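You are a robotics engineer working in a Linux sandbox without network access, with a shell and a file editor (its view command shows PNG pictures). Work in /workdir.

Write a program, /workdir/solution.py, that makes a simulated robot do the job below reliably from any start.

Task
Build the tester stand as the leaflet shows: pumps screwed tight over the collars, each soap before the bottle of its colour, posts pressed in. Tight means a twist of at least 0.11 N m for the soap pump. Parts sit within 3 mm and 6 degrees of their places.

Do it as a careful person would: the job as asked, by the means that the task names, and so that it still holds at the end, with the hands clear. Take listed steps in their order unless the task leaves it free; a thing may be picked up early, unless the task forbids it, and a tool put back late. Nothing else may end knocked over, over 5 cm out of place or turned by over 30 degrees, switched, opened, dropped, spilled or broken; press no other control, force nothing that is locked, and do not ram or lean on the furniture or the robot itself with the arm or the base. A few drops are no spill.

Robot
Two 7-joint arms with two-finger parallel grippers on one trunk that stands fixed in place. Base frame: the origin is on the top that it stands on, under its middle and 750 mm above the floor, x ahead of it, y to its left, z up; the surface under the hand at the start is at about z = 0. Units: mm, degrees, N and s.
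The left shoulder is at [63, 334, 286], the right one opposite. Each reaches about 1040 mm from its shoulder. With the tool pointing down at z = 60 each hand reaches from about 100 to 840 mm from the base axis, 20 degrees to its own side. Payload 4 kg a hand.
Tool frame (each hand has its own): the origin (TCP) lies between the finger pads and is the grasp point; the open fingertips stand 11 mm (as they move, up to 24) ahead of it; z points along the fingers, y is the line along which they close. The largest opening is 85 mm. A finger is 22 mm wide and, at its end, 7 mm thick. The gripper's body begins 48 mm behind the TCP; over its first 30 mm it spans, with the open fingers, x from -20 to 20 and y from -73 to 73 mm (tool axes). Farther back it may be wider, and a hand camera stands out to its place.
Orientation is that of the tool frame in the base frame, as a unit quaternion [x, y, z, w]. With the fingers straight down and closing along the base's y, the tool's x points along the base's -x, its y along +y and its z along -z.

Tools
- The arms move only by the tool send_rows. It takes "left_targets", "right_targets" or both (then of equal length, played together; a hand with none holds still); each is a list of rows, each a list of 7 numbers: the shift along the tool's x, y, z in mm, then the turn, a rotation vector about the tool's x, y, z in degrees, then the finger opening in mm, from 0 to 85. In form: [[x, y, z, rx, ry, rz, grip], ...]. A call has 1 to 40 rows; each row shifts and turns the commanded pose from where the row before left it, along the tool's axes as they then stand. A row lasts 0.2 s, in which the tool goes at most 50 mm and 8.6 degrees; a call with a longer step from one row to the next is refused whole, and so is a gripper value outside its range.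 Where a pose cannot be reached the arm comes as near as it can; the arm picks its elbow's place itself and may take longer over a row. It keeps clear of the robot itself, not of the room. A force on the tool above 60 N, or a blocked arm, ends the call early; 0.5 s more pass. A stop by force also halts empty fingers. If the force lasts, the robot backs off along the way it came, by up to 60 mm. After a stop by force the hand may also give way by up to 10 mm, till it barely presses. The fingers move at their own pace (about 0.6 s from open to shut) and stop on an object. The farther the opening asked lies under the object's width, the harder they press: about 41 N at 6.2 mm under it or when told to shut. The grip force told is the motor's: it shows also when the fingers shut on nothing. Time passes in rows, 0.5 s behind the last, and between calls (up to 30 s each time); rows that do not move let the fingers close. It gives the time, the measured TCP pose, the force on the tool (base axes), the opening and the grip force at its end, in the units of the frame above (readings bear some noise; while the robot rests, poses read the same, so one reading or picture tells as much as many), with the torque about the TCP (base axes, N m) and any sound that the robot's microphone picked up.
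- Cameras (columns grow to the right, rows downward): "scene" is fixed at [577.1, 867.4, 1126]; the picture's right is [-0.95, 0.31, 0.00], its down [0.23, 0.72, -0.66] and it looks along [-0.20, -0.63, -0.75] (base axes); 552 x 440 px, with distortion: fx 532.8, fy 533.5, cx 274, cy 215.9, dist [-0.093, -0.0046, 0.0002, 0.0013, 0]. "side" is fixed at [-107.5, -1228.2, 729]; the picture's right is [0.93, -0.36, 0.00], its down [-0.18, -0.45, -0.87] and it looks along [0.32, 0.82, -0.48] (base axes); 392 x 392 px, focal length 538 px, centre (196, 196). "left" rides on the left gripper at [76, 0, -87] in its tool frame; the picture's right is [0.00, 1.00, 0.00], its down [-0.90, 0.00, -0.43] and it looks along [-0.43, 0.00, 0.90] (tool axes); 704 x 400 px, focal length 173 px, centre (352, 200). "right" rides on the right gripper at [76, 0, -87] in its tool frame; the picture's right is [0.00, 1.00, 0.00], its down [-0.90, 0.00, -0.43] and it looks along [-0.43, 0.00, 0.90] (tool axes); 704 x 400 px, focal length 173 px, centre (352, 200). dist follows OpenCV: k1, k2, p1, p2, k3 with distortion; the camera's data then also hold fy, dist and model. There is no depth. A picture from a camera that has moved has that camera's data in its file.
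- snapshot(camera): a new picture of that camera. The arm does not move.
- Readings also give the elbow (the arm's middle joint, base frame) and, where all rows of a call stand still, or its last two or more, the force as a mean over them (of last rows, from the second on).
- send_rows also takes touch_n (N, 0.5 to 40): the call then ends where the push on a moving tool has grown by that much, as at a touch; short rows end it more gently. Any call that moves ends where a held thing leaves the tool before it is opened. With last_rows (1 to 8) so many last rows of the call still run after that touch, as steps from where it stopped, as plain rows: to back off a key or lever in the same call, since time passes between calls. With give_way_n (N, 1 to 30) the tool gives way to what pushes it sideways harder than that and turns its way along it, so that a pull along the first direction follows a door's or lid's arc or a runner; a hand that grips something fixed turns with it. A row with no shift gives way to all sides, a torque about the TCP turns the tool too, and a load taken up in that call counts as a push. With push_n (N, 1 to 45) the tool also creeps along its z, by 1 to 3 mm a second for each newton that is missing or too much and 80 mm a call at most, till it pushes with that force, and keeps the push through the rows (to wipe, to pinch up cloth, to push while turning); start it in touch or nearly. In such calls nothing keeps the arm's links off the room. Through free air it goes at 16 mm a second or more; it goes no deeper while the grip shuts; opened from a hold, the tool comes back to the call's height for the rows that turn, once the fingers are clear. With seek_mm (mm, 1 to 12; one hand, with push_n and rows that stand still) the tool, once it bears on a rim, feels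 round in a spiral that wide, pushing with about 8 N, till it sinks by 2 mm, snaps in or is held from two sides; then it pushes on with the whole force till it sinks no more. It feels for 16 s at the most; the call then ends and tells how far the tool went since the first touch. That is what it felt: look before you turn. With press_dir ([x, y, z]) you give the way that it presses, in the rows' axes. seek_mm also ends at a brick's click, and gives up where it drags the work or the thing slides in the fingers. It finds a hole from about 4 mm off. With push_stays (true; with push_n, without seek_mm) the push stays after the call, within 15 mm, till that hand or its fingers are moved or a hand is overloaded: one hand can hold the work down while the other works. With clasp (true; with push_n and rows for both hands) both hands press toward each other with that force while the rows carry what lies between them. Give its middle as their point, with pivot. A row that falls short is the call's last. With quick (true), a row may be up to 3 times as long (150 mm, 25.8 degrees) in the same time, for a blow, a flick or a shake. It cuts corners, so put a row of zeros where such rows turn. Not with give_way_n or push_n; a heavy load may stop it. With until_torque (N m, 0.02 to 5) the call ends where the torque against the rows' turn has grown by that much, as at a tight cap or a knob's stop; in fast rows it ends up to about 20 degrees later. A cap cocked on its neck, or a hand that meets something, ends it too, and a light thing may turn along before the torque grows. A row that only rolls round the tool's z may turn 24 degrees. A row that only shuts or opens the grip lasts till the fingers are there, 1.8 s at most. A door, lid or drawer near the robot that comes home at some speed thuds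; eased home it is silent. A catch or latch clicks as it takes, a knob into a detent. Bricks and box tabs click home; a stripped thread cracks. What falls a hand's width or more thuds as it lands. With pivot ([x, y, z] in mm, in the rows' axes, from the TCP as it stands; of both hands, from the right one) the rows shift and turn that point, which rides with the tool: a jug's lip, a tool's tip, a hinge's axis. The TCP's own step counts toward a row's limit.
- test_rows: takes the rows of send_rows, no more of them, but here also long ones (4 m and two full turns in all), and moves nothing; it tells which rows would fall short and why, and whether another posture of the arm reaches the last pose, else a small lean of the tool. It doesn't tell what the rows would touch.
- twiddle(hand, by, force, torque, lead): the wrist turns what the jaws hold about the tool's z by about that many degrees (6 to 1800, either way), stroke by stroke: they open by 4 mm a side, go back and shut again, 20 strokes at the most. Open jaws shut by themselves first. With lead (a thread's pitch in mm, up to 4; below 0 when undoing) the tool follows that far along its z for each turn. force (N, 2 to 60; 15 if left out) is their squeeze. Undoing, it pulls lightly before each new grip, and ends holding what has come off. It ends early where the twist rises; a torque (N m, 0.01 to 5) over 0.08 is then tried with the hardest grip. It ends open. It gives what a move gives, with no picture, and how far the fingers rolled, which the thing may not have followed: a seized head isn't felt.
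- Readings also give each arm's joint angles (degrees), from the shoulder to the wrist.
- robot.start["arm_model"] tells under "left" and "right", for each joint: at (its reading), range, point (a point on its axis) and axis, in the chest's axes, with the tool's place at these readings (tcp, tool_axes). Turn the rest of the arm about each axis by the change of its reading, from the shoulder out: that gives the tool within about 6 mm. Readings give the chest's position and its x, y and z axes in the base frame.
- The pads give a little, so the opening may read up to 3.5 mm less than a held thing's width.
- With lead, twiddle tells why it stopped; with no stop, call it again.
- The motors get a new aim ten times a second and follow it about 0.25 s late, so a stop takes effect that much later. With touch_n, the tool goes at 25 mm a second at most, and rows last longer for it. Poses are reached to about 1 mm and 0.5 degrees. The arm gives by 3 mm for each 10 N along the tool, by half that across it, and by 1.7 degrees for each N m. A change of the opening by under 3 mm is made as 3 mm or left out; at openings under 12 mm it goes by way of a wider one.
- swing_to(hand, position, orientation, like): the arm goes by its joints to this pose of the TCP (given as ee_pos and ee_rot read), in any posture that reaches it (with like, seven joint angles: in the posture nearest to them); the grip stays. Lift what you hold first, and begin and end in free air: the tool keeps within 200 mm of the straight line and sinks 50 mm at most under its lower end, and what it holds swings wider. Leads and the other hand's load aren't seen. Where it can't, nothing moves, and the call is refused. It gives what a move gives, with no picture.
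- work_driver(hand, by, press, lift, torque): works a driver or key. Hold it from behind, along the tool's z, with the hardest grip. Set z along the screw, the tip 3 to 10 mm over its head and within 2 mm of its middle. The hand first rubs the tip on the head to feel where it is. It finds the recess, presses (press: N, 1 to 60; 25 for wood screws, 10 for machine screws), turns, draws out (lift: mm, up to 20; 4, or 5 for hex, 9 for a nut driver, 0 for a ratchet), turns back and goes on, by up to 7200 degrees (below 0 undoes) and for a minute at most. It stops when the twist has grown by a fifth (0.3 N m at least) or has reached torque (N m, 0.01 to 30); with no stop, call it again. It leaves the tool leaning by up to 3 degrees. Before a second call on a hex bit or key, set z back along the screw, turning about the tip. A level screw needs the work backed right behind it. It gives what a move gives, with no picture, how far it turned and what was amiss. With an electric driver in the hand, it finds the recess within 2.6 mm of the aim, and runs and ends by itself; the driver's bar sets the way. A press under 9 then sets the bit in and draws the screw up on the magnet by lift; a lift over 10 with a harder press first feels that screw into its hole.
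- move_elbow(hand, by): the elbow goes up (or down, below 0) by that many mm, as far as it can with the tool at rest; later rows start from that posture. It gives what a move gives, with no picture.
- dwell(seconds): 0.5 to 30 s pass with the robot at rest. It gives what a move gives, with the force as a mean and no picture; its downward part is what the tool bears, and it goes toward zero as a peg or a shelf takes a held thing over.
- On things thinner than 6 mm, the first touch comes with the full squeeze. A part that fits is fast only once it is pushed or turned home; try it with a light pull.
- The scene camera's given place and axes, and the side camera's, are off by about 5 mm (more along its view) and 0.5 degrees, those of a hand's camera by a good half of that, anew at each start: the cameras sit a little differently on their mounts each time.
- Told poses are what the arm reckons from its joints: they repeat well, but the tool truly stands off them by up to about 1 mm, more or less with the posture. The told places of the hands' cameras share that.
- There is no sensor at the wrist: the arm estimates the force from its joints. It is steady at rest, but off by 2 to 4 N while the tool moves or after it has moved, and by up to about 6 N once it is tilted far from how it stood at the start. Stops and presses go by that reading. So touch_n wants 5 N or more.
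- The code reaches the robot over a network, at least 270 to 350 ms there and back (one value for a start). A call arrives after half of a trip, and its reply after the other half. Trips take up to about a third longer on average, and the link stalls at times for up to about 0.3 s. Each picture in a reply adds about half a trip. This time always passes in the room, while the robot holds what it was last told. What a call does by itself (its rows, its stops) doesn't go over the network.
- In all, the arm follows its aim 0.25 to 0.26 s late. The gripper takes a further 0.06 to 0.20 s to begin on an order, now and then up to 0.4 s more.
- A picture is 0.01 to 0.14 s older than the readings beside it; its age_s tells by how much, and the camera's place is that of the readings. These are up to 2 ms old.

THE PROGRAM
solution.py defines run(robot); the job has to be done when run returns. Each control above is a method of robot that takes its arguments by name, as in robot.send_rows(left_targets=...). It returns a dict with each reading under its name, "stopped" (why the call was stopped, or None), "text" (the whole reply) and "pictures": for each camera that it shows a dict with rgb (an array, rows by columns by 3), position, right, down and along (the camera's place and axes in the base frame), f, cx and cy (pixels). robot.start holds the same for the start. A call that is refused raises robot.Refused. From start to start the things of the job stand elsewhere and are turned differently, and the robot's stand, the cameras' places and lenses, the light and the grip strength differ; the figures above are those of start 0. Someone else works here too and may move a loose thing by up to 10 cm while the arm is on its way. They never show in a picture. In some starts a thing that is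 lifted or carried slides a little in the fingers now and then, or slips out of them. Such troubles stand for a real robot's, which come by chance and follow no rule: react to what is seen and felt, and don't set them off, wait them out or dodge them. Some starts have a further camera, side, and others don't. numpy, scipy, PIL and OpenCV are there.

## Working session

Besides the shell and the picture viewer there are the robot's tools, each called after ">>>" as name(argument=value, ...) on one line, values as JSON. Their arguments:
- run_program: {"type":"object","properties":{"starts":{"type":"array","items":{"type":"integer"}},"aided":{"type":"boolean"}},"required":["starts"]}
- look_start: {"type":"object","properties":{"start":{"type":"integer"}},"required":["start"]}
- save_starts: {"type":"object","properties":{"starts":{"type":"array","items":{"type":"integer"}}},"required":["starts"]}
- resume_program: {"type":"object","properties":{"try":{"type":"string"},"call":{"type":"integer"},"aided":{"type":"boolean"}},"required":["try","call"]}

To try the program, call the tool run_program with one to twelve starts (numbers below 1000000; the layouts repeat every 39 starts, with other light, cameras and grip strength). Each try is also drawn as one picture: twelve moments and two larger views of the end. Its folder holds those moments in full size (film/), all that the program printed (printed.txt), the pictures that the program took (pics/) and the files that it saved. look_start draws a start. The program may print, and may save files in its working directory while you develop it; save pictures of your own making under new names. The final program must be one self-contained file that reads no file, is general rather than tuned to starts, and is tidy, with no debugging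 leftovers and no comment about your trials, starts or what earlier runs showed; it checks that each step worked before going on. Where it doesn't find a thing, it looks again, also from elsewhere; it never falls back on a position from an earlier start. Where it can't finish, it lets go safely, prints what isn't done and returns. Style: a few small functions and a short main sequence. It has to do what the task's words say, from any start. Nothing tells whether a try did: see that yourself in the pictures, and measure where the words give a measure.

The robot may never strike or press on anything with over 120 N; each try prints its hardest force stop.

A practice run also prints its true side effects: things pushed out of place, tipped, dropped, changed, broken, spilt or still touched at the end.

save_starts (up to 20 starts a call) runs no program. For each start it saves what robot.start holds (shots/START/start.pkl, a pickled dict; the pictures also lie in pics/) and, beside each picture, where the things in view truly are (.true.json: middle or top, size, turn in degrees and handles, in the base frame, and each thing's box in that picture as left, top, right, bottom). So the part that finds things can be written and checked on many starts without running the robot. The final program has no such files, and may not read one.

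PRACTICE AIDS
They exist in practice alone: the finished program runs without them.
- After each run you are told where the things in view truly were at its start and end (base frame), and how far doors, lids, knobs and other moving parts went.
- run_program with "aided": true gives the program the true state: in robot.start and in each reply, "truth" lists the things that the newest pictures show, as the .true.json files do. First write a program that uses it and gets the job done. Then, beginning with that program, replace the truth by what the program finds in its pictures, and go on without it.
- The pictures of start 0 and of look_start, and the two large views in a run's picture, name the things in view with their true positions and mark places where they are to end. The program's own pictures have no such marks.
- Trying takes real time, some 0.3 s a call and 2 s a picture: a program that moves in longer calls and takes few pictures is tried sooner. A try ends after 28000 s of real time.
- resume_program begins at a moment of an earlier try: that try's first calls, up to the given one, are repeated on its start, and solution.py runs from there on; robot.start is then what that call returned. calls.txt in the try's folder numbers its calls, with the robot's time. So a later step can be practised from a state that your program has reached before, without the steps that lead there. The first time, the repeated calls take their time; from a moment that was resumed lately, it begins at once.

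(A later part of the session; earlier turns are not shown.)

```bash
cd /workdir; cat src/h_job.py
```

```text
# ---------------------------------------------------------------- picking and placing

DEPTHS = {"bottle": 24, "collar": 22, "pump": 77, "dish": 8, "soap": 13, "holder": 24, "post": 26, "sign": 14}


def look_from(world, arm, T, height, sides=False):
    """A picture from this height over the tool's pose T; with sides, two more that tell depths."""
    views = []
    for side in (70, -70) if sides else ():
        aside = T @ pose([0, side, 0])
        if arm.ease(shifted(aside, UP * (max(height - aside[2, 3], 0) + 60))) > 0:
            with suppress(Trouble):
                travel(world, arm, aside, height)
                views.append(arm.look())
    travel(world, arm, T, height)
    return views + [arm.look()]


def hover(world, thing, choose):
    """Brings a hand just over the thing, looking on the way down; gives the plan that choose makes for it."""
    views, plan = [], choose()
    for rise in (130, 50, 50, 50, 50, 50):
        if plan.cost == np.inf:
            break
        arm, before = plan.arm, thing.centre
        arm.opening = 85.0
        sides = thing.kind == "sign" or rise < 100 and (thing.kind == "post" or not stands(thing.T))
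        fresh = look_from(world, arm, plan.pick, plan.pick[2, 3] + rise, sides)
        if not find(world, thing, fresh, world.area(before, 150)):
            raise Trouble(f"the {thing} is not where it was")
        steady = norm(thing.centre - before) < 10
        views = views * int(steady) + fresh
        thing.T = judge(thing, thing.T, world.covers(views, thing))[1]
        plan = choose()
        note("plan", thing, thing.T, plan.cost, plan.arm and plan.arm.hand, plan.pick, plan.put, plan.width)
        if rise < 100 and steady and plan.arm is arm:
            if norm((plan.pick - arm.T)[:2, 3]) < 15 and norm((plan.pick - arm.T)[:3, :3]) < 0.4:
                return plan
    raise Trouble(f"no hand gets at the {thing}")


def descend(arm, T, step, touch):
    """Lines the tool up over the pose and lowers it there, or till it touches; tells how far it stayed short."""
    above = shifted(T, UP * (arm.T[2, 3] - T[2, 3]))
    arm.follow(line(arm.T, above, 10, 4) + line(above, T, step), touch_n=touch)
    return arm.T[2, 3] - T[2, 3]


def lift(arm, rise):
    """Draws the held thing straight up, unless something holds it back."""
    if arm.move(shifted(arm.T, rise * UP), 4, touch_n=9):
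        raise Trouble(f"the {arm.held} does not come up")


def draw_out(world, arm):
    """Draws a thing that lay partly under the leaflet or the rack out to the side."""
    thing, roofs = arm.held, Relief([other for other in world.known() if other.kind in ("leaflet", "rack")])
    points = apply(thing.T, thing.skin)[:, None]
    under = roofs.gaps(points, [0])[0] < -25
    if stands(thing.T) or not under.any():
        return
    away, turns = heading(arm.T[:3, 3] - points[under, 0].mean(0)), np.array([0, -20, 20, -40, 40])
    shifts = np.array([np.outer(range(0, 120, 5), pose(yaw=away + turn)[:3, 0]) for turn in turns]) + 4 * UP
    hand = apply(arm.T, hand_skin(round(arm.width), round(arm.width)))
    free = np.cumprod(world.relief(arm, [thing]).gaps(hand + shifts[:, :, None], [0])[0] > -2, axis=1)
    left = (roofs.gaps(points + shifts[:, :, None, None], [6])[0] < -25).sum(-1)
    cost = np.where(free, left, FAR) + norm(shifts, axis=-1) / 200 + np.abs(turns[:, None]) / 400
    raised, out = shifted(arm.T, 4 * UP), shifted(arm.T, shifts.reshape(-1, 3)[cost.argmin()])
    note("draw out", under.sum(), cost.min(), (out - arm.T)[:3, 3])
    arm.follow([raised] + line(raised, out, 5), touch_n=9)


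def take(world, thing, choose):
    """Grasps the thing and lifts it clear."""
    plan = hover(world, thing, choose)
    arm = plan.arm
    arm.grip(openings(thing.kind, plan.width)[0])
    if descend(arm, plan.pick, 5, 8) > 2.5:
        raise Trouble(f"the fingers met something on their way to the {thing}")
    arm.grip(0)
    if not max(plan.width - 4, 1.5) < arm.width < plan.width + 2.5:
        raise Trouble(f"the fingers did not get hold of the {thing}")
    error = inv(arm.T) @ plan.pick  # the pads make good what of it lies across them
    arm.held = thing
    arm.hold = pose(error[:3, 3] * [1, 0, 1], 0, heading(error[[2, 0], 2])) @ inv(plan.pick) @ thing.T
    draw_out(world, arm)
    lift(arm, 100 if thing.kind == "post" else 45)
    return plan


def check_hold(arm, view):
    """Sees whether the held thing has slid down in the fingers."""
    thing, before = arm.held, arm.held.T
    if thing.kind == "sign":  # the camera sees only its edge
        return
    pads = pose(apply(arm.T, (fingertip(arm.width) - 6) * UP), heading(arm.T[:, 1]) - 90)
    sigma = [1.5, 0.2, 4, 0.2, 0.7, 0.2] if thing.kind == "pump" else [0.3, 0.2, 5, 0.2, 0.4, 0.2]
    match = refine(thing, {view: view.cover([])}, sigma, (8, 5, 3, 2, 2), pads)
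    change = inv(pads) @ thing.T @ inv(before) @ pads
    note("hold", thing, match, change[:3, 3], Rotation.from_matrix(change[:3, :3]).as_rotvec(degrees=True)[1])
    if match > 0.25 and norm(change[:3, 3]) > 2:
        arm.hold = inv(arm.T) @ thing.T
    thing.T = arm.T @ arm.hold


def aim(arm, goal, near):
    """The tool's pose next to near that has the held thing at the goal."""
    spin, period = spin_of(inv(goal) @ near @ arm.hold), PERIODS.get(arm.held.kind)
    return goal @ pose(yaw=period * round(spin / period) if period else spin) @ inv(arm.hold)


def press(arm, force, **options):
    """Pushes straight down till the tool bears the force."""
    for _ in range(4):
        arm.follow([arm.T] * 5, push_n=force, press_dir=(-arm.T[2, :3]).tolist(), **options)
        if options or arm.told("wrist_force")[2] > 0.75 * force:
            break


def line_up(world, arm, near, step):
    """Brings the held thing just over the step's place, looking on the way down; gives the tool's pose at home."""
    depth = DEPTHS[step.kind]
    for _ in range(3):
        T = aim(arm, step.goal(), near)
        view, = look_from(world, arm, T, T[2, 3] + depth + 30)
        check_hold(arm, view)
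        if track(world, [view], step.carriers):
            break
        find_base(world)
    descend(arm, shifted(aim(arm, step.goal(), near), UP * (depth + 8)), 5, 8)
    view = arm.look()
    check_hold(arm, view)
    track(world, [view], step.carriers)
    return aim(arm, step.goal(), near)


def push_home(arm, kind, T):
    """Presses what has entered its place down to the tool's pose T; tells whether that was all it needs."""
    if kind == "post":
        upright = lean_of(arm.T) > 130  # a hand that lies flat would press with its knuckles
        for force in (28, 40) if upright else ():
            if "snap" not in arm.heard:
                press(arm, force)
        return "snap" in arm.heard or upright and arm.T[2, 3] - T[2, 3] < 3
    if kind != "pump" and arm.T[2, 3] - T[2, 3] > (1.2 if kind == "dish" else 2.5):
        press(arm, 10, seek_mm=3)
        note("sought", arm.T[2, 3] - T[2, 3], (arm.T - T)[:2, 3])
    return True


def insert(world, arm, near, step):
    """Lowers the held thing into the step's place; a tube that misses is tried at a slant. Tells whether it is home."""
    depth, is_pump = DEPTHS[step.kind], step.kind == "pump"
    for attempt, slant in enumerate((5, -10, 5) if is_pump else (0, 0, 0)):
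        T = line_up(world, arm, near, step)
        arm.heard, fits = "", min(depth - 3, 10)
        short = descend(arm, shifted(T, -4 * UP), 3, 6) - 4
        if fits < short < 40 and (attempt or is_pump):
            press(arm, 8, seek_mm=4)
        if not is_pump:
            press(arm, 10)
        note("short", short, arm.T[2, 3] - T[2, 3], (arm.T - T)[:2, 3])
        if arm.T[2, 3] - T[2, 3] < fits:
            return push_home(arm, step.kind, T)
        lift(arm, T[2, 3] + depth + 15 - arm.T[2, 3])
        pads = pose((fingertip(arm.width) - 6) * UP)
        arm.hold = pads @ pose(pitch=slant) @ inv(pads) @ arm.hold
    raise Trouble(f"the {arm.held} does not go into its place")


def release(arm, rise=60):
    """Opens the fingers and lifts them off."""
    arm.grip(openings(arm.held.kind, round(arm.width))[1] if arm.held else max(arm.opening, arm.told("width") + 8))
    arm.follow(line(arm.T, shifted(arm.T, rise * UP), 12))


def lay_down(world, arm, goals):
    """Leaves the held thing at the easiest of these goals."""
    thing = arm.held
    poses, width = np.vstack([turned(thing.kind, T, np.arange(0, 180, 10)) for T in goals]), round(arm.width)
    tools = poses @ inv(arm.hold)
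    cost = strain(arm, world.relief(arm, [thing]), tools, hand_skin(openings(thing.kind, width)[1], width))
    cost += 2 * np.abs(tools[..., 2, 1])
    if cost.min() == np.inf:
        raise Trouble(f"there is no room for the {thing}")
    best = cost.argmin()
    check_hold(arm, *look_from(world, arm, tools[best], tools[best][2, 3] + 40))
    descend(arm, shifted(aim(arm, poses[best], tools[best]), -8 * UP), 4, 6)
    release(arm)
    thing.T = poses[best]


def set_aside(world, thing, goal):
    plan = take(world, thing, lambda: relay_plan(world, thing, goal))
    thing.detours += 1
    lay_down(world, plan.arm, [plan.goal])


def misplacement(thing, goal):
    """By how many mm and degrees a thing is off its goal."""
    error = inv(goal) @ thing.T
    spin = abs(wrap(spin_of(error), PERIODS.get(thing.kind, 1e-6)))
    return norm(apply(error, thing.middle * UP) - thing.middle * UP), max(lean_of(error), spin)


def sits(world, thing, step, views):
    """Tells whether the views show the thing in the step's place."""
    covers, goal = world.covers(views, thing), step.goal()
    goal = goal @ pose(yaw=PERIODS.get(thing.kind, 0) * round(spin_of(inv(goal) @ thing.T) / PERIODS.get(thing.kind, 1)))
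    thing.T = goal
    match = refine(thing, covers, [2, 2, 2, 3, 3, 3], (6, 4, 2, 2))
    merit = match * contrast(thing, thing.T[None], covers)[0]
    shift, turn = misplacement(thing, goal)
    note("sits", thing, match, merit, shift, turn, (inv(goal) @ thing.T)[:3, 3])
    if merit < 0.4 * LEAST_MERIT[thing.kind] or shift > 3.5 or turn > 6:
        return False
    thing.T = goal
    return True


def confirm(world, arm, thing, step):
    """Looks whether the thing that was let go sits right; in doubt, also from both sides."""
    for sides in (thing.kind == "sign", True):
        views = look_from(world, arm, arm.T, arm.T[2, 3], True) if sides else [arm.look()]
        track(world, views, step.carriers)
        if sits(world, thing, step, views):
            return
    raise Trouble(f"the {thing} does not sit right")


# ---------------------------------------------------------------- screwing a pump on

THREAD, PITCH, TWIST = 729.0, 3.0, 0.18
UNDO, SLIP = 24.0, 14.5  # the turn that takes a pump off its thread, and how far the fingers slip in it
SEATED, TIGHT = 98.5, 92.0  # heights of the cap


def nozzle_error(world, pump, to_come):
    """How far the pump is to be turned so that its nozzle faces the front after the turn that is to come."""
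    return wrap(to_come - 90 - spin_of(inv(world.base.T) @ pump.T))


def rested(T):
    """The pose of a loose pump near T: it is either seated on its thread or caught on the bottle's lip."""
    return shifted(T, UP * (SEATED + 5 * (T[2, 3] > SEATED + 2.5) - T[2, 3]))


def sight_pump(world, step):
    """Looks straight down on the pump to see that it is on its bottle, and where its nozzle points."""
    pump, bottle = step.thing, step.host
    arm, T = vantage(world, pump.centre, 270)
    arm.opening = 85.0
    views = look_from(world, arm, T, T[2, 3])
    if not track(world, views, step.carriers[:1]):
        find_base(world)
        raise Trouble("the base is not where it was")
    covers, height = world.covers(views, pump), pump.T[2, 3] - bottle.T[2, 3]
    poses = np.array([bottle.T @ pose(height * UP, yaw) for yaw in range(0, 360, 3)])
    spout = support(apply(poses, np.mgrid[15:23:2, -2:3:2, 36:37].reshape(3, -1).T), "white", covers).mean(1)
    best = poses[gaussian_filter1d(spout, 2, mode="wrap").argmax()]
    pump.T = best
    match = refine(pump, covers, [1, 1, 2, 2, 2, 3], (4, 3, 2, 2), pose(best[:3, 3]))
    note("pump", match, spout.max(), np.median(spout), inv(bottle.T) @ pump.T, "nozzle", spin_of(inv(world.base.T) @ best), spin_of(inv(world.base.T) @ pump.T))
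    pump.T = best @ pose(yaw=spin_of(inv(best) @ pump.T))
    if match < 0.3 or np.ptp(spout) < 0.3:
        pump.placed, pump.last, pump.T, step.thing = False, pump.centre, None, None
        raise Trouble("the pump is not on its bottle")


def stroke_plan(world, pump, by, back=0):
    """The arm and grasp for the longest stroke toward this turn of the pump, after one back, and how long it is."""
    best, steps = [], np.r_[0, back, np.copysign(np.arange(10, 181, 10), by)]
    for arm in world.arms:
        relief = world.relief(arm, [pump])
        for yaw in np.add.outer([0, 180], [0, -15, 15, -30, 30]).ravel():
            poses = np.array([pump.T @ tool((4.5 + fingertip(28.7)) * UP, yaw + step) for step in steps])
            cost = strain(arm, relief, poses, hand_skin(46, 28.7))
            spin = arm.posture(poses)[0][:, 6]
            free = np.cumprod((cost < np.inf) & (np.abs(spin - spin[0]) < 200)).sum()
            length = min(10 * (free - 2), abs(by))
            cost = cost[0] - length / 30 + abs(wrap(yaw, 180)) / 60 + 2 * (arm is not world.active)
            best.append((cost if length > 0 else np.inf, arm, poses[0], np.copysign(length, by)))
    cost, *stroke = min(best, key=lambda option: option[0])
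    if cost == np.inf:
        raise Trouble("no hand can turn the pump")
    return stroke


def reach_cap(world, arm, T):
    """Puts open fingers round the pump's cap."""
    arm.opening = 44.0
    travel(world, arm, T, T[2, 3] + 50)
    arm.opening = 44.0
    if descend(arm, T, 5, 8) > 2.5:
        raise Trouble("the fingers met something on their way to the pump's cap")


def seat_pump(world, pump):
    """Winds the loose pump off its thread, turns it to where its nozzle is to start, and presses it on again."""
    arm, T, by = stroke_plan(world, pump, nozzle_error(world, pump, THREAD) + SLIP, UNDO)
    reach_cap(world, arm, T)
    arm.grip(0)
    if not 25 < arm.width < 31:
        raise Trouble("the fingers did not get hold of the pump's cap")
    start = arm.T[2, 3]
    turns = np.r_[np.arange(6, UNDO, 2), np.linspace(UNDO, by, int(abs(by - UNDO) / 8) + 2)]
    arm.follow([shifted(T, min(rise, 9) * UP) @ pose(yaw=-turn) for rise, turn in enumerate(turns)])
    descend(arm, shifted(T @ pose(yaw=-by), -9 * UP), 2, 6)
    z = arm.T[2, 3]
    press(arm, 8, seek_mm=3)
    note("seat", by, z - start, arm.T[2, 3] - start, (arm.T - T)[:2, 3])
    pump.T = rested(pump.T @ pose(UP * (arm.T[2, 3] - start), by - SLIP))
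    arm.opening = 44.0
    release(arm, 50)


def screw(world, step):
    """Screws the pump down, stroke by stroke, till the wrist feels it tight."""
    pump = step.thing
    sight_pump(world, step)
    for _ in range(4 if pump.T[2, 3] > SEATED - 0.1 else 0):
        seat_pump(world, pump)
        sight_pump(world, step)
        if abs(nozzle_error(world, pump, THREAD)) < 3.5 and pump.T[2, 3] < SEATED + 1:
            break
    total = 0
    for _ in range(10):
        arm, T, by = stroke_plan(world, pump, -180)
        reach_cap(world, arm, T)
        stopped = arm.call("twiddle", hand=arm.hand, by=max(float(-by), 6), force=15, torque=TWIST, lead=PITCH)
        rolled = abs(arm.reading["fingers rolled"])
        pump.T = pump.T @ pose(-UP * min(PITCH * rolled / 360, pump.T[2, 3] - TIGHT), -rolled)
        total += rolled
        note("stroke", by, rolled, total, stopped, (arm.T - T)[:3, 3])
        arm.opening = float(arm.told("width"))
        arm.follow(line(arm.T, shifted(arm.T, 50 * UP), 12))
        if stopped and "torque" in stopped:
            return sight_pump(world, step)
    raise Trouble("the pump does not get tight")


# ---------------------------------------------------------------- the job

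class Step:
    """A part's place in the frame of the base; needs are the steps whose parts carry it."""

    def __init__(self, base, kind, position, colour=None, needs=()):
        self.base, self.kind, self.place, self.colour, self.needs = base, kind, pose(position), colour, needs
        self.thing, self.done = None, False

    def __repr__(self):
        return f"{self.colour or ''} {self.kind} at {self.place[:2, 3].astype(int).tolist()}".strip()

    def takes(self, thing):
        return not self.thing and thing.kind == self.kind and self.colour in (None, thing.colour)

    @property
    def carriers(self):
        """The parts on whose axis this one sits."""
        return [need.thing for need in self.needs if self.kind != "sign"]

    @property
    def host(self):
        return self.carriers[0] if self.carriers else None

    def goal(self):
        T = self.base.T @ self.place
        return shifted(T, (self.host.T - T)[:3, 3] * [1, 1, 0]) if self.host else T


def leaflet_steps(base):
    """The steps in the leaflet's order. Seen from the front, the base's x points to the right and its y to the back."""
    lanes = (-106, -34, 38)
    bottles = [Step(base, "bottle", [x, 19, 12], colour) for x, colour in zip(lanes, SCENTS)]
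    collars = [Step(base, "collar", [x, 19, 82], None, [bottle]) for x, bottle in zip(lanes, bottles)]
    pumps = [Step(base, "pump", [x, 19, SEATED], None, needs) for x, *needs in zip(lanes, bottles, collars)]
    dishes = [Step(base, "dish", [x, -62.6, 12]) for x in lanes]
    soaps = [Step(base, "soap", [x, -62.6, 17], colour, [dish]) for x, colour, dish in zip(lanes, SCENTS, dishes)]
    posts = [Step(base, "post", [x, 79, 10]) for x in (-100, 100)]
    holder, sign = Step(base, "holder", [112, 19, 12]), Step(base, "sign", [0, 79, 136], None, posts)
    return [*bottles, *collars, *pumps, *dishes, *soaps, holder, *posts, sign]


def obstacle(world, thing, goal, stuck):
    """A loose thing that leans on this one or, if that is stuck, keeps the hand off it."""
    near = sorted((other for other in world.loose() if other.T is not None and other is not thing),
                  key=lambda other: thing.distance(apply(other.T, other.skin)).min())[:3]
    for count, other in enumerate(near, 1):
        points = apply(other.T, other.skin)
        touches = thing.distance(points[points[:, 2] > 0.5 * thing.centre[2]]).min(initial=FAR) < 4
        leans = other.kind == "pump" != thing.kind and touches and (lean_of(other.T) < 85 or thing.centre[2] < 15)
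        blocks = stuck and min(best_plan(world, thing, [goal], 0, near[:count]).cost,
                               relay_plan(world, thing, goal, near[:count]).cost) < np.inf
        if (leans or blocks) and relay_plan(world, other, goal).cost < np.inf:
            return other
    return None


def in_stock(world, step):
    """The loose parts for the step whose places are known; where there is none, one is searched for."""
    parts = [thing for thing in world.loose() if step.takes(thing)]
    if all(thing.T is None for thing in parts):
        search(world, [max(parts, key=lambda thing: thing.last is not None)])
    return [thing for thing in parts if thing.T is not None]


def fetch(world, steps, step):
    """Makes one move toward the step: its part goes into its place, or else something is first set aside."""
    goal = step.goal()
    costs = {thing: best_plan(world, thing, [goal]).cost for thing in in_stock(world, step)}
    for thing in sorted(costs, key=costs.get):
        detour = relay_plan(world, thing, goal).cost + 3 * thing.detours if costs[thing] > 5 else np.inf
        stuck = min(costs[thing], detour) == np.inf
        other = obstacle(world, thing, goal, stuck)
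        note("STEP", step, thing.T, np.array(list(costs.values())), detour, other)
        if other or not stuck:
            break
    if other:
        return set_aside(world, other, next(later for later in steps if later.takes(other)).goal())
    if stuck:
        review(world, thing.centre)
        raise Trouble(f"no hand gets at the {thing}")
    if detour < costs[thing]:
        return set_aside(world, thing, goal)
    plan = take(world, thing, lambda: best_plan(world, thing, [goal]))
    home = insert(world, plan.arm, plan.put, step)
    release(plan.arm)
    if thing.kind == "pump":
        thing.T = rested(shifted(step.goal(), UP * (thing.T - step.goal())[2, 3]))
    elif thing.kind == "post":  # once it is fast in the base, it must not be taken again
        thing.T = step.goal()
    else:
        confirm(world, plan.arm, thing, step)
    if home:
        thing.placed, step.thing, step.done = True, thing, thing.kind != "pump"


def recover(world):
    """Frees the working hand after trouble; what it still holds goes onto the table. Looks for what got lost."""
    arm = world.active
    arm.mishaps.append(arm.T)
    try:
        if arm.held:
            lift(arm, arm.headroom(arm.T, min(260 - arm.T[2, 3], DEPTHS[arm.held.kind] + 20)))
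            lay_down(world, arm, free_poses(world, arm.held))
    except Trouble as trouble:
        print(trouble)
        if arm.held:
            descend(arm, shifted(arm.T, -UP * arm.T[2, 3]), 5, 6)
    release(arm, arm.headroom(arm.T, min(260 - arm.T[2, 3], 60)))
    for thing in world.loose():
        if thing.T is None and thing.last is not None:
            review(world, thing.last)


def build(world, steps):
    for step in steps:
        for _ in range(9):
            if step.done or not all(need.done for need in step.needs) or not (step.thing or in_stock(world, step)):
                break
            try:
                if step.thing:
                    screw(world, step)
                    step.done = True
                else:
                    fetch(world, steps, step)
            except FAULTS as trouble:
                print(f"{step}: {trouble}")
                note("TROUBLE", step, trouble, "" if isinstance(trouble, Trouble) else "BUG " + __import__("traceback").format_exc())
                with suppress(*FAULTS):
                    recover(world)


def run(robot):
    world = World(robot)
    steps = leaflet_steps(world.base)
    try:
        wake(world)
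        search(world, [world.base] + world.loose())
        if world.base.T is None:
            raise Trouble("the base is not to be seen")
        build(world, steps)
        travel(world, world.active, world.active.rest)
    except FAULTS as trouble:
        print(trouble)
    print("not done:", [step for step in steps if not step.done])
```

```bash
cd /workdir; cat src/g_world.py src/e_arm.py
```

```text
# ---------------------------------------------------------------- knowing the table

SCENTS = ("yellow", "pink", "teal")
LEAST_MERIT = {"base": 0.3, "leaflet": 0.2, "rack": 0.2, "post": 0.07, "foot": 0.1, "sign": 0.08, "carton": 0.15,
               "bottle": 0.12, "dish": 0.3, "holder": 0.3, "soap": 0.3, "collar": 0.25, "pump": 0.22, "flag": 0.1}
STOCK = ([("base", None), ("leaflet", None), ("leaflet", None), ("rack", None), ("post", None), ("post", None),
          ("foot", None), ("sign", None)] + [("carton", colour) for colour in ("purple", "green", "orange")] * 2
         + [("bottle", colour) for colour in SCENTS] + [("dish", None)] * 3 + [("holder", None)]
         + [("soap", colour) for colour in SCENTS] + [("collar", None)] * 3 + [("pump", None)] * 3 + [("flag", None)])


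class World:
    def __init__(self, robot):
        self.arms, self.active = [Arm(robot, hand) for hand in HANDS], None
        self.table = find_table([View(p, table_colour(p["rgb"])) for p in robot.start["pictures"].values()])
        self.wall = Thing("wall", self.table)
        self.things = [Thing(kind, None, colour) for kind, colour in STOCK]
        self.things += [self.wall, Thing("mast", np.eye(4))] + [arm.column for arm in self.arms]
        self.base = self.things[0]

    def known(self, but=()):
        return [thing for thing in self.things if thing.T is not None and thing not in but]

    def loose(self):
        return [thing for thing in self.things if thing.kind in GRIPS and not thing.placed]

    def relief(self, arm, but=()):
        """What is in the way of this arm while the other one rests."""
        resting = [Thing("arm", pose(other.column.T[:3, 3], other.polar(other.rest)[0]))
                   for other in self.arms if other is not arm and other.rest is not None]
        return Relief(self.known(but) + resting)

    def covers(self, views, *but):
        return {view: view.cover(self.known(but)) for view in views}

    def on_table(self, point):
        x, y, _ = apply(inv(self.table), point)
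        return -795 < x < -8 and y > 12

    def area(self, centre=None, half=0):
        """A grid over the part of the table that belongs to the job, or over a square of it."""
        low, high = np.array([-770, 25]), np.array([-15, 1230])
        if centre is not None:
            middle = np.clip(apply(inv(self.table), centre)[:2], low, high)
            low, high = np.maximum(low, middle - half), np.minimum(high, middle + half)
        return apply(self.table, np.mgrid[low[0]:high[0]:4.0, low[1]:high[1]:4.0, 0:1.0][..., 0].transpose(1, 2, 0))


def likely_poses(world, thing, covers):
    """Where a thing is to be expected by its kind."""
    holders = {other.kind: other.T for other in world.known()}
    if thing.kind == "post" and "rack" in holders:
        return [holders["rack"] @ pose([x, 0, 4]) for x in (-104, -58, 58, 104)]
    if thing.kind == "sign" and "foot" in holders:
        return [holders["foot"] @ pose([0, 0, 5])]
    if thing.kind == "leaflet":
        rests = [world.table @ pose([-100, y, 0]) for y in range(300, 1600, 200)]
        return [climb(thing, nearest(covers, T[:3, 3]), T, [30, 120, 0, 0, 0, 4])[0] for T in rests]
    return []


def credit(world, thing, T, covers):
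    """Fits the thing from a rough pose; a fit that floats, with nothing to lean on, has less merit."""
    merit, T = judge(thing, T, covers)
    points, others = apply(T, thing.skin), world.known([thing, world.wall])
    rests = stands(T) or apply(T, thing.middle)[2] < 28 or any(other.distance(points).min() < 10 for other in others)
    return merit * (1 if rests else 0.6), T


def find(world, thing, views, area):
    """Finds the thing in the views, where it was or else in the area; tells whether it did."""
    covers, least = world.covers(views, thing), LEAST_MERIT[thing.kind]
    rough = likely_poses(world, thing, covers) if thing.T is None else [thing.T]
    fits = [(0, np.eye(4))] + [credit(world, thing, T, covers) for T in rough]
    if thing.T is not None:
        thing.last = thing.centre
    for count in (8, 14) if thing.kind != "leaflet" else ():
        if max(merit for merit, _ in fits) > min(1.8 * least, 0.45):
            break
        if thing.last is not None:  # it may lie on the base
            area = area * [1, 1, 0] - Relief([world.base]).gaps(area[:, :, None] * [1, 1, 0], [0])[0][..., None] * UP
        rough = guesses(thing, covers, area, count)
        rough += [T @ pose(yaw=180) for T in rough if thing is world.base]
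        fits += [credit(world, thing, T, covers) for T in rough if world.on_table(apply(T, thing.middle))]

    def trust(fit):
        moved = thing.T is not None and norm(apply(fit[1], thing.middle) - thing.centre) > 40
        return fit[0] > least, fit[0] * (0.6 if moved else 1)

    merit, T = max(fits, key=trust)
    note("find", thing, merit, T, "moved", norm(T[:3, 3] - thing.T[:3, 3]) if thing.T is not None else None, len(fits))
    thing.T = T if merit > least else None
    return merit > least


def calibrate(world, views):
    """Finds how each hand's camera truly sits, from the finger pads and, once it is known, the base."""
    base = world.base.T
    sights = [(Thing("pads", view.tool), view, view.rim - FAR * (view.rim == 0)) for view in views]
    if base is not None:
        sights += [(world.base, view, cover) for view, cover in world.covers(views, world.base).items()
                   if norm(view.T[:3, 3] - base[:3, 3]) < 620]

    def place(x):
        for arm, offset in zip(world.arms, x[:12].reshape(2, 6)):
            arm.lens = twist(offset)
        for view in views:
            view.T = view.told @ view.arm.lens
        if base is not None:
            world.base.T = base @ pose([x[12], x[13], 0], x[14])

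    align(sights, place, [4, 4, 6, *[0.01 if base is None else 0.35] * 3] * 2 + [5, 5, 2], (14, 10, 6, 4, 3, 2, 2))
    for view in views:
        view.mask_hand(85)


def way(world, arm, goal, floor, least_ease):
    """A route to above the goal; empty fingers are drawn in where that opens one."""
    floor = min([floor] + [T[2, 3] + arm.headroom(T, floor - T[2, 3]) for T in (arm.T, goal) if T[2, 3] < floor])
    relief, load = world.relief(arm, [arm.held]), [apply(arm.hold, arm.held.skin)] if arm.held else []
    for opening in [round(arm.width)] if arm.held else [round(arm.opening), 48, 14]:
        path = route(arm, relief, arm.T, goal, np.vstack([hand_skin(opening, opening), *load]), floor, least_ease)
        if path:
            arm.opening = min(arm.opening, opening)
            return line(arm.T, path[0], 20 if arm.held else 45) + path
    arm.mishaps.append(goal)
    raise Trouble(f"there is no way for the {arm.hand} arm")


def travel(world, arm, goal, floor=150):
    """Takes the hand up and over to above the goal; the other arm is first sent to rest."""
    if world.active not in (None, arm):
        travel(world, world.active, world.active.rest)
    world.active = arm
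    for least_ease in (-4, 0, 5):
        arm.raise_elbow()
        path = way(world, arm, goal, floor, least_ease)
        stopped = arm.follow(path)
        if stopped:
            break
        if arm.off(path[-1]) < 12:
            return
    raise Trouble(f"the {arm.hand} arm did not get to its goal: {stopped}")


def vantage(world, point, height):
    """The arm and the tool pose that bring a camera most easily to this height above the point."""
    spots = point * [1, 1, 0] + np.vstack([[height * UP]] + [circle(radius, height, n=8) for radius in (70, 150, 260)])
    best = []
    for arm in world.arms:
        poses = np.array([[tool(spot, heading(spot - arm.shoulder) + spin) @ pose(-CAMERA) for spin in (0, -70, 70)]
                          for spot in spots])
        cost = strain(arm, world.relief(arm), poses, hand_skin(85, 85) * [1.2, 1.2, 1])
        cost += norm((spots - point)[:, :2], axis=1)[:, None] / 100 + abs(norm((point - arm.shoulder)[:2]) - 480) / 500
        best.append((cost.min() + 0.3 * (arm is not world.active), arm, poses.reshape(-1, 4, 4)[cost.argmin()]))
    return min(best, key=lambda option: option[0])[1:]


def look_around(world, points, height):
    """Pictures from above those of the points that a hand gets to."""
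    stops, views = [vantage(world, point, height) for point in points], []
    stops.sort(key=lambda stop: (stop[0] is not world.active, stop[0].side * stop[0].polar(stop[1])[0] * -1))
    for arm, T in stops:
        try:
            arm.opening = arm.opening if arm.held else 85.0
            travel(world, arm, T, height - 87)
            views.append(arm.look())
        except Trouble as trouble:
            note(trouble)
    return views


def wake(world):
    """Brings each arm into its elbow-up posture and chooses where it rests."""
    for arm in world.arms:
        bearing, distance = arm.polar(arm.T)[:2]
        home = arm.from_polar([bearing, min(distance, 380), 340, 0, 0, 0])
        above = shifted(arm.T, UP * max(340 - arm.T[2, 3], 0))
        arm.follow(line(arm.T, above) + line(above, shifted(above, home[:3, 3] - above[:3, 3])))
        arm.swing(home)
        aside = heading(world.table[:, 0]) + arm.side * np.r_[75, 90, 105, 60:-120:-15]
        rests = arm.from_polar([[bearing, 400, 340, 0, 0, 0] for bearing in aside])
        relief, skin = world.relief(arm), hand_skin(85, 85) * [1.3, 1.3, 1]
        arm.rest = next((T for T in rests if route(arm, relief, arm.T, T, skin, 340)), home)
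        travel(world, arm, arm.rest)


def survey(world, distances=(180, 480), first=130, height=425):
    """Looks the table over in rows at these distances from the wall and searches for all that isn't known."""
    points = [apply(world.table, np.array([-x, y, 0.0])) for y in range(first, 1200, 240) for x in distances]
    views = look_around(world, points, height)
    if world.base.T is None:
        calibrate(world, views)
        world.table = world.wall.T = find_table(views)
        if find(world, world.base, views, world.area()):
            calibrate(world, views)
    for thing in world.things + world.loose():
        if thing.T is None:
            find(world, thing, views, world.area())


def review(world, point):
    """Looks from several sides at the surroundings of a point and finds the loose things there anew."""
    views = look_around(world, point + np.vstack([circle(120, 0, n=4), [0, 0, 0]]), 320)
    near = [thing for thing in world.loose() if thing.T is None or norm((thing.centre - point)[:2]) < 160]
    for thing in sorted(near, key=lambda thing: thing.T is None) + near:
        find(world, thing, views, world.area(point, 260))


def search(world, things):
    """Searches till the things are known: first where they were last, then all over the table."""
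    for thing in things:
        if thing.T is None and thing.last is not None:
            review(world, thing.last)
    for rows in [((180, 480), 130, 425), ((80, 330, 580), 60, 370), ((220, 420, 640), 180, 330)]:
        if any(thing.T is None for thing in things):
            survey(world, *rows)


def carry_along(world, before):
    """Moves all that is placed on the base as the base has moved."""
    for thing in world.things:
        if thing.placed:
            thing.T = world.base.T @ inv(before) @ thing.T


def track(world, views, carriers):
    """Follows the base, and the parts that carry the next one; tells whether they are about where they were."""
    base, group = world.base, [world.base, *carriers]
    before = [thing.T for thing in group]
    sights = [(thing, view, cover) for thing in group for view, cover in world.covers(views, thing).items()]

    def place(x):
        for thing, T in zip(group, before):
            thing.T = before[0] @ pose([x[0], x[1], 0], x[2]) @ inv(before[0]) @ T

    match = align(sights, place, [4, 4, 1], (8, 5, 3, 2, 2))
    found = base.T if match > 0.5 else before[0]
    note("track", match, (inv(before[0]) @ base.T)[:2, 3], spin_of(inv(before[0]) @ base.T))
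    place(np.zeros(3))
    base.T = found
    carry_along(world, before[0])
    for host in carriers[:1]:
        T = host.T
        m = refine(host, world.covers(views, host), [0.3, 0.3, 0, 0, 0, 0], (3, 2, 2))
        note("host", m, (host.T - T)[:2, 3])
    return match > 0.5


def find_base(world):
    """Finds the base anew after it has been moved."""
    base, before = world.base, world.base.T
    views = look_around(world, base.centre + circle(110, 0, n=3), 400)
    covers = {view: view.cover([thing for thing in world.known([base]) if not thing.placed]) for view in views}
    rough = [before] + [T @ pose(yaw=turn) for T in guesses(base, covers, world.area(base.centre, 260)) for turn in (0, 180)]
    merit, T = max((judge(base, T, covers) for T in rough), key=lambda fit: fit[0])
    note("find base", merit, T, before)
    if merit > 0.15:
        base.T = T
        carry_along(world, before)


# ---------------------------------------------------------------- the arms

UPPER_ARM, FOREARM, HAND_LENGTH = 420.8, 314.3, 309.3
DOWN = np.diag([1.0, -1.0, -1.0, 1.0])
CAMERA = np.array([76.0, 0.0, -87.0])
LOWEST = np.array([-150, -120, -FAR, 18, -115, 5, -168])
HIGHEST = np.array([150, 120, FAR, 143, 115, 113, 168])


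def tool(position, yaw, tilt=0.0):
    """The tool pointing down with its camera toward yaw; tilt leans its back end toward the camera's side."""
    return pose(position, yaw, tilt) @ DOWN


def line(A, B, step=45.0, turn=8.0):
    """Poses on the straight way from A to B, without A."""
    spin = Rotation.from_matrix(A[:3, :3].T @ B[:3, :3]).as_rotvec(degrees=True)
    shift = B[:3, 3] - A[:3, 3]
    n = int(max(norm(shift) / step, norm(spin) / turn)) + 1
    return [shifted(A @ twist(np.r_[0, 0, 0, spin * k / n]), shift * k / n) for k in range(1, n + 1)]


class Arm:
    """An arm with its tool's pose T; what it holds has the pose hold in the tool frame."""

    def __init__(self, robot, hand):
        self.robot, self.hand, self.side = robot, hand, 1 if hand == "left" else -1
        self.shoulder = np.array([*robot.start["arm_model"][hand]["point"][0][:2], robot.start["chest position"][2]])
        self.column = Thing("column", pose(self.shoulder * [1, 1, 0]))
        self.opening, self.held, self.hold, self.rest, self.mishaps = 85.0, None, None, None, []
        self.lens, self.white = np.eye(4), table_colour(robot.start["pictures"][hand]["rgb"])
        self.heard = ""
        self.note(robot.start)

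    def note(self, reading):
        self.reading = reading
        self.heard += str(reading.get("heard", ""))
        self.T = pose(self.told("ee_pos"))
        self.T[:3, :3] = Rotation.from_quat(self.told("ee_rot")).as_matrix()
        if self.held:
            self.held.T = self.T @ self.hold

    def told(self, name):
        return np.array(self.reading[f"{self.hand}_{name}"])

    def call(self, control, **arguments):
        try:
            self.note(getattr(self.robot, control)(**arguments))
        except self.robot.Refused as refusal:
            raise Trouble(f"the {self.hand} arm refused a move: {refusal}") from None
        return self.reading["stopped"]

    def look(self):
        picture = self.robot.snapshot(camera=self.hand)["pictures"][self.hand]
        view = View(picture, table_colour(picture["rgb"], self.white))
        view.arm, view.tool, view.T = self, self.T, view.told @ self.lens
        view.mask_hand(round(float(self.told("width"))))
        return view

    def posture(self, T):
        """For poses of the tool, with the elbow up: the joint angles, the elbow and the wrist."""
        wrist = T[..., :3, 3] - HAND_LENGTH * T[..., :3, 2]
        d = wrist - self.shoulder
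        span, turn = norm(d, axis=-1), np.arctan2(d[..., 1], d[..., 0])
        bend = np.arccos(np.clip((span ** 2 - UPPER_ARM ** 2 - FOREARM ** 2) / (2 * UPPER_ARM * FOREARM), -1, 1))
        lean = np.arccos(d[..., 2] / span) - np.arctan2(FOREARM * np.sin(bend), UPPER_ARM + FOREARM * np.cos(bend))
        elbow = self.shoulder + UPPER_ARM * np.stack(
            [np.sin(lean) * np.cos(turn), np.sin(lean) * np.sin(turn), np.cos(lean)], -1)
        forearm = Rotation.from_euler("ZY", np.stack([turn, lean + bend], -1)).as_matrix()
        R = np.swapaxes(forearm, -1, -2) @ T[..., :3, :3]
        swivel, nod = np.arctan2(R[..., 1, 2], R[..., 0, 2]), np.arccos(np.clip(R[..., 2, 2], -1, 1))
        spin = np.arctan2(R[..., 0, 1] - R[..., 1, 0], -R[..., 0, 0] - R[..., 1, 1])
        joints = [-self.side * turn, lean, 0 * turn, bend, self.side * swivel, nod, self.side * (spin - swivel)]
        return np.degrees(np.stack(joints, -1)), elbow, wrist

    def ease(self, T):
        """How many degrees the joints stay off their limits; below 0 the pose is out of reach."""
        q = self.posture(T)[0]
        return np.minimum(HIGHEST - q, q - LOWEST).min(-1)

    def headroom(self, T, rise):
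        """As much of this rise from the pose as the tool can make."""
        return next((z for z in np.arange(rise, 0, -5) if self.ease(shifted(T, z * UP)) > -2), 0)

    def follow(self, path, **options):
        """Sends the tool along the poses; tells why it was stopped, if it was."""
        poses = [self.T] + [T for A, B in zip([self.T, *path], path) for T in line(A, B, 49, 8.4)]
        steps = inv(poses[:-1]) @ poses[1:]
        turns = Rotation.from_matrix(steps[:, :3, :3]).as_rotvec(degrees=True)
        rows = np.c_[steps[:, :3, 3], turns, np.full(len(steps), self.opening)].tolist()
        for first in range(0, len(rows), 40):
            stopped = self.call("send_rows", **{self.hand + "_targets": rows[first:first + 40]}, **options)
            if self.held and self.told("width") < self.width - 2.5:
                lost, self.held = self.held, None
                lost.last, lost.T = lost.centre, None
                raise Trouble(f"the {lost} slipped out of the fingers")
            if stopped:
                return stopped
        return None

    def move(self, T, step=45.0, **options):
        return self.follow(line(self.T, T, step), **options)

    def off(self, T):
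        return norm(self.T[:3, 3] - T[:3, 3])

    def grip(self, opening):
        self.opening, self.held = min(opening, 85.0), None
        self.follow([self.T])
        self.width = float(self.told("width"))

    def swing(self, T):
        self.call("swing_to", hand=self.hand, position=T[:3, 3].tolist(), like=self.posture(T)[0].tolist(),
                  orientation=Rotation.from_matrix(T[:3, :3]).as_quat().tolist())

    def raise_elbow(self):
        sag = self.posture(self.T)[1][2] - self.told("elbow")[2]
        if sag > 35:
            self.call("move_elbow", hand=self.hand, by=float(sag))

    def polar(self, T):
        """The wrist's bearing and distance from the shoulder, the tool's height, its lean and its spin."""
        d = T[:3, 3] - HAND_LENGTH * T[:3, 2] - self.shoulder
        R = pose(yaw=-heading(d)) @ T @ DOWN
        lean = Rotation.from_matrix((R @ pose(yaw=-spin_of(R)))[:3, :3]).as_rotvec(degrees=True)
        return np.array([heading(d), norm(d[:2]), T[2, 3], lean[0], lean[1], spin_of(R)])

    def from_polar(self, values):
        """The pose, or the stack of poses, for such values."""
        bearing, distance, height, lean_x, lean_y, spin = np.array(values, float).T[..., None]
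        turn = np.array([0, 0, 0, 0, 0, 1])
        T = twist(bearing * turn) @ twist(np.concatenate([distance, 0 * spin, height, lean_x, lean_y, 0 * spin], -1))
        T = T @ twist(spin * turn) @ DOWN
        return shifted(T, (self.shoulder + HAND_LENGTH * T[..., :3, 2]) * [1, 1, 0])

    def arc(self, a, b):
        """Poses from the polar values a to b, some 10 mm apart."""
        d = b - a
        length = norm([np.radians(d[0]) * max(a[1], b[1]), d[1], d[2]]) + np.radians(norm(d[3:5])) * HAND_LENGTH
        n = max(length / 10.5, (abs(d[0] + d[5]) + norm(d[3:5])) / 2, abs(d[0]) / 2)
        return self.from_polar(np.linspace(a, b, int(n) + 2))
```

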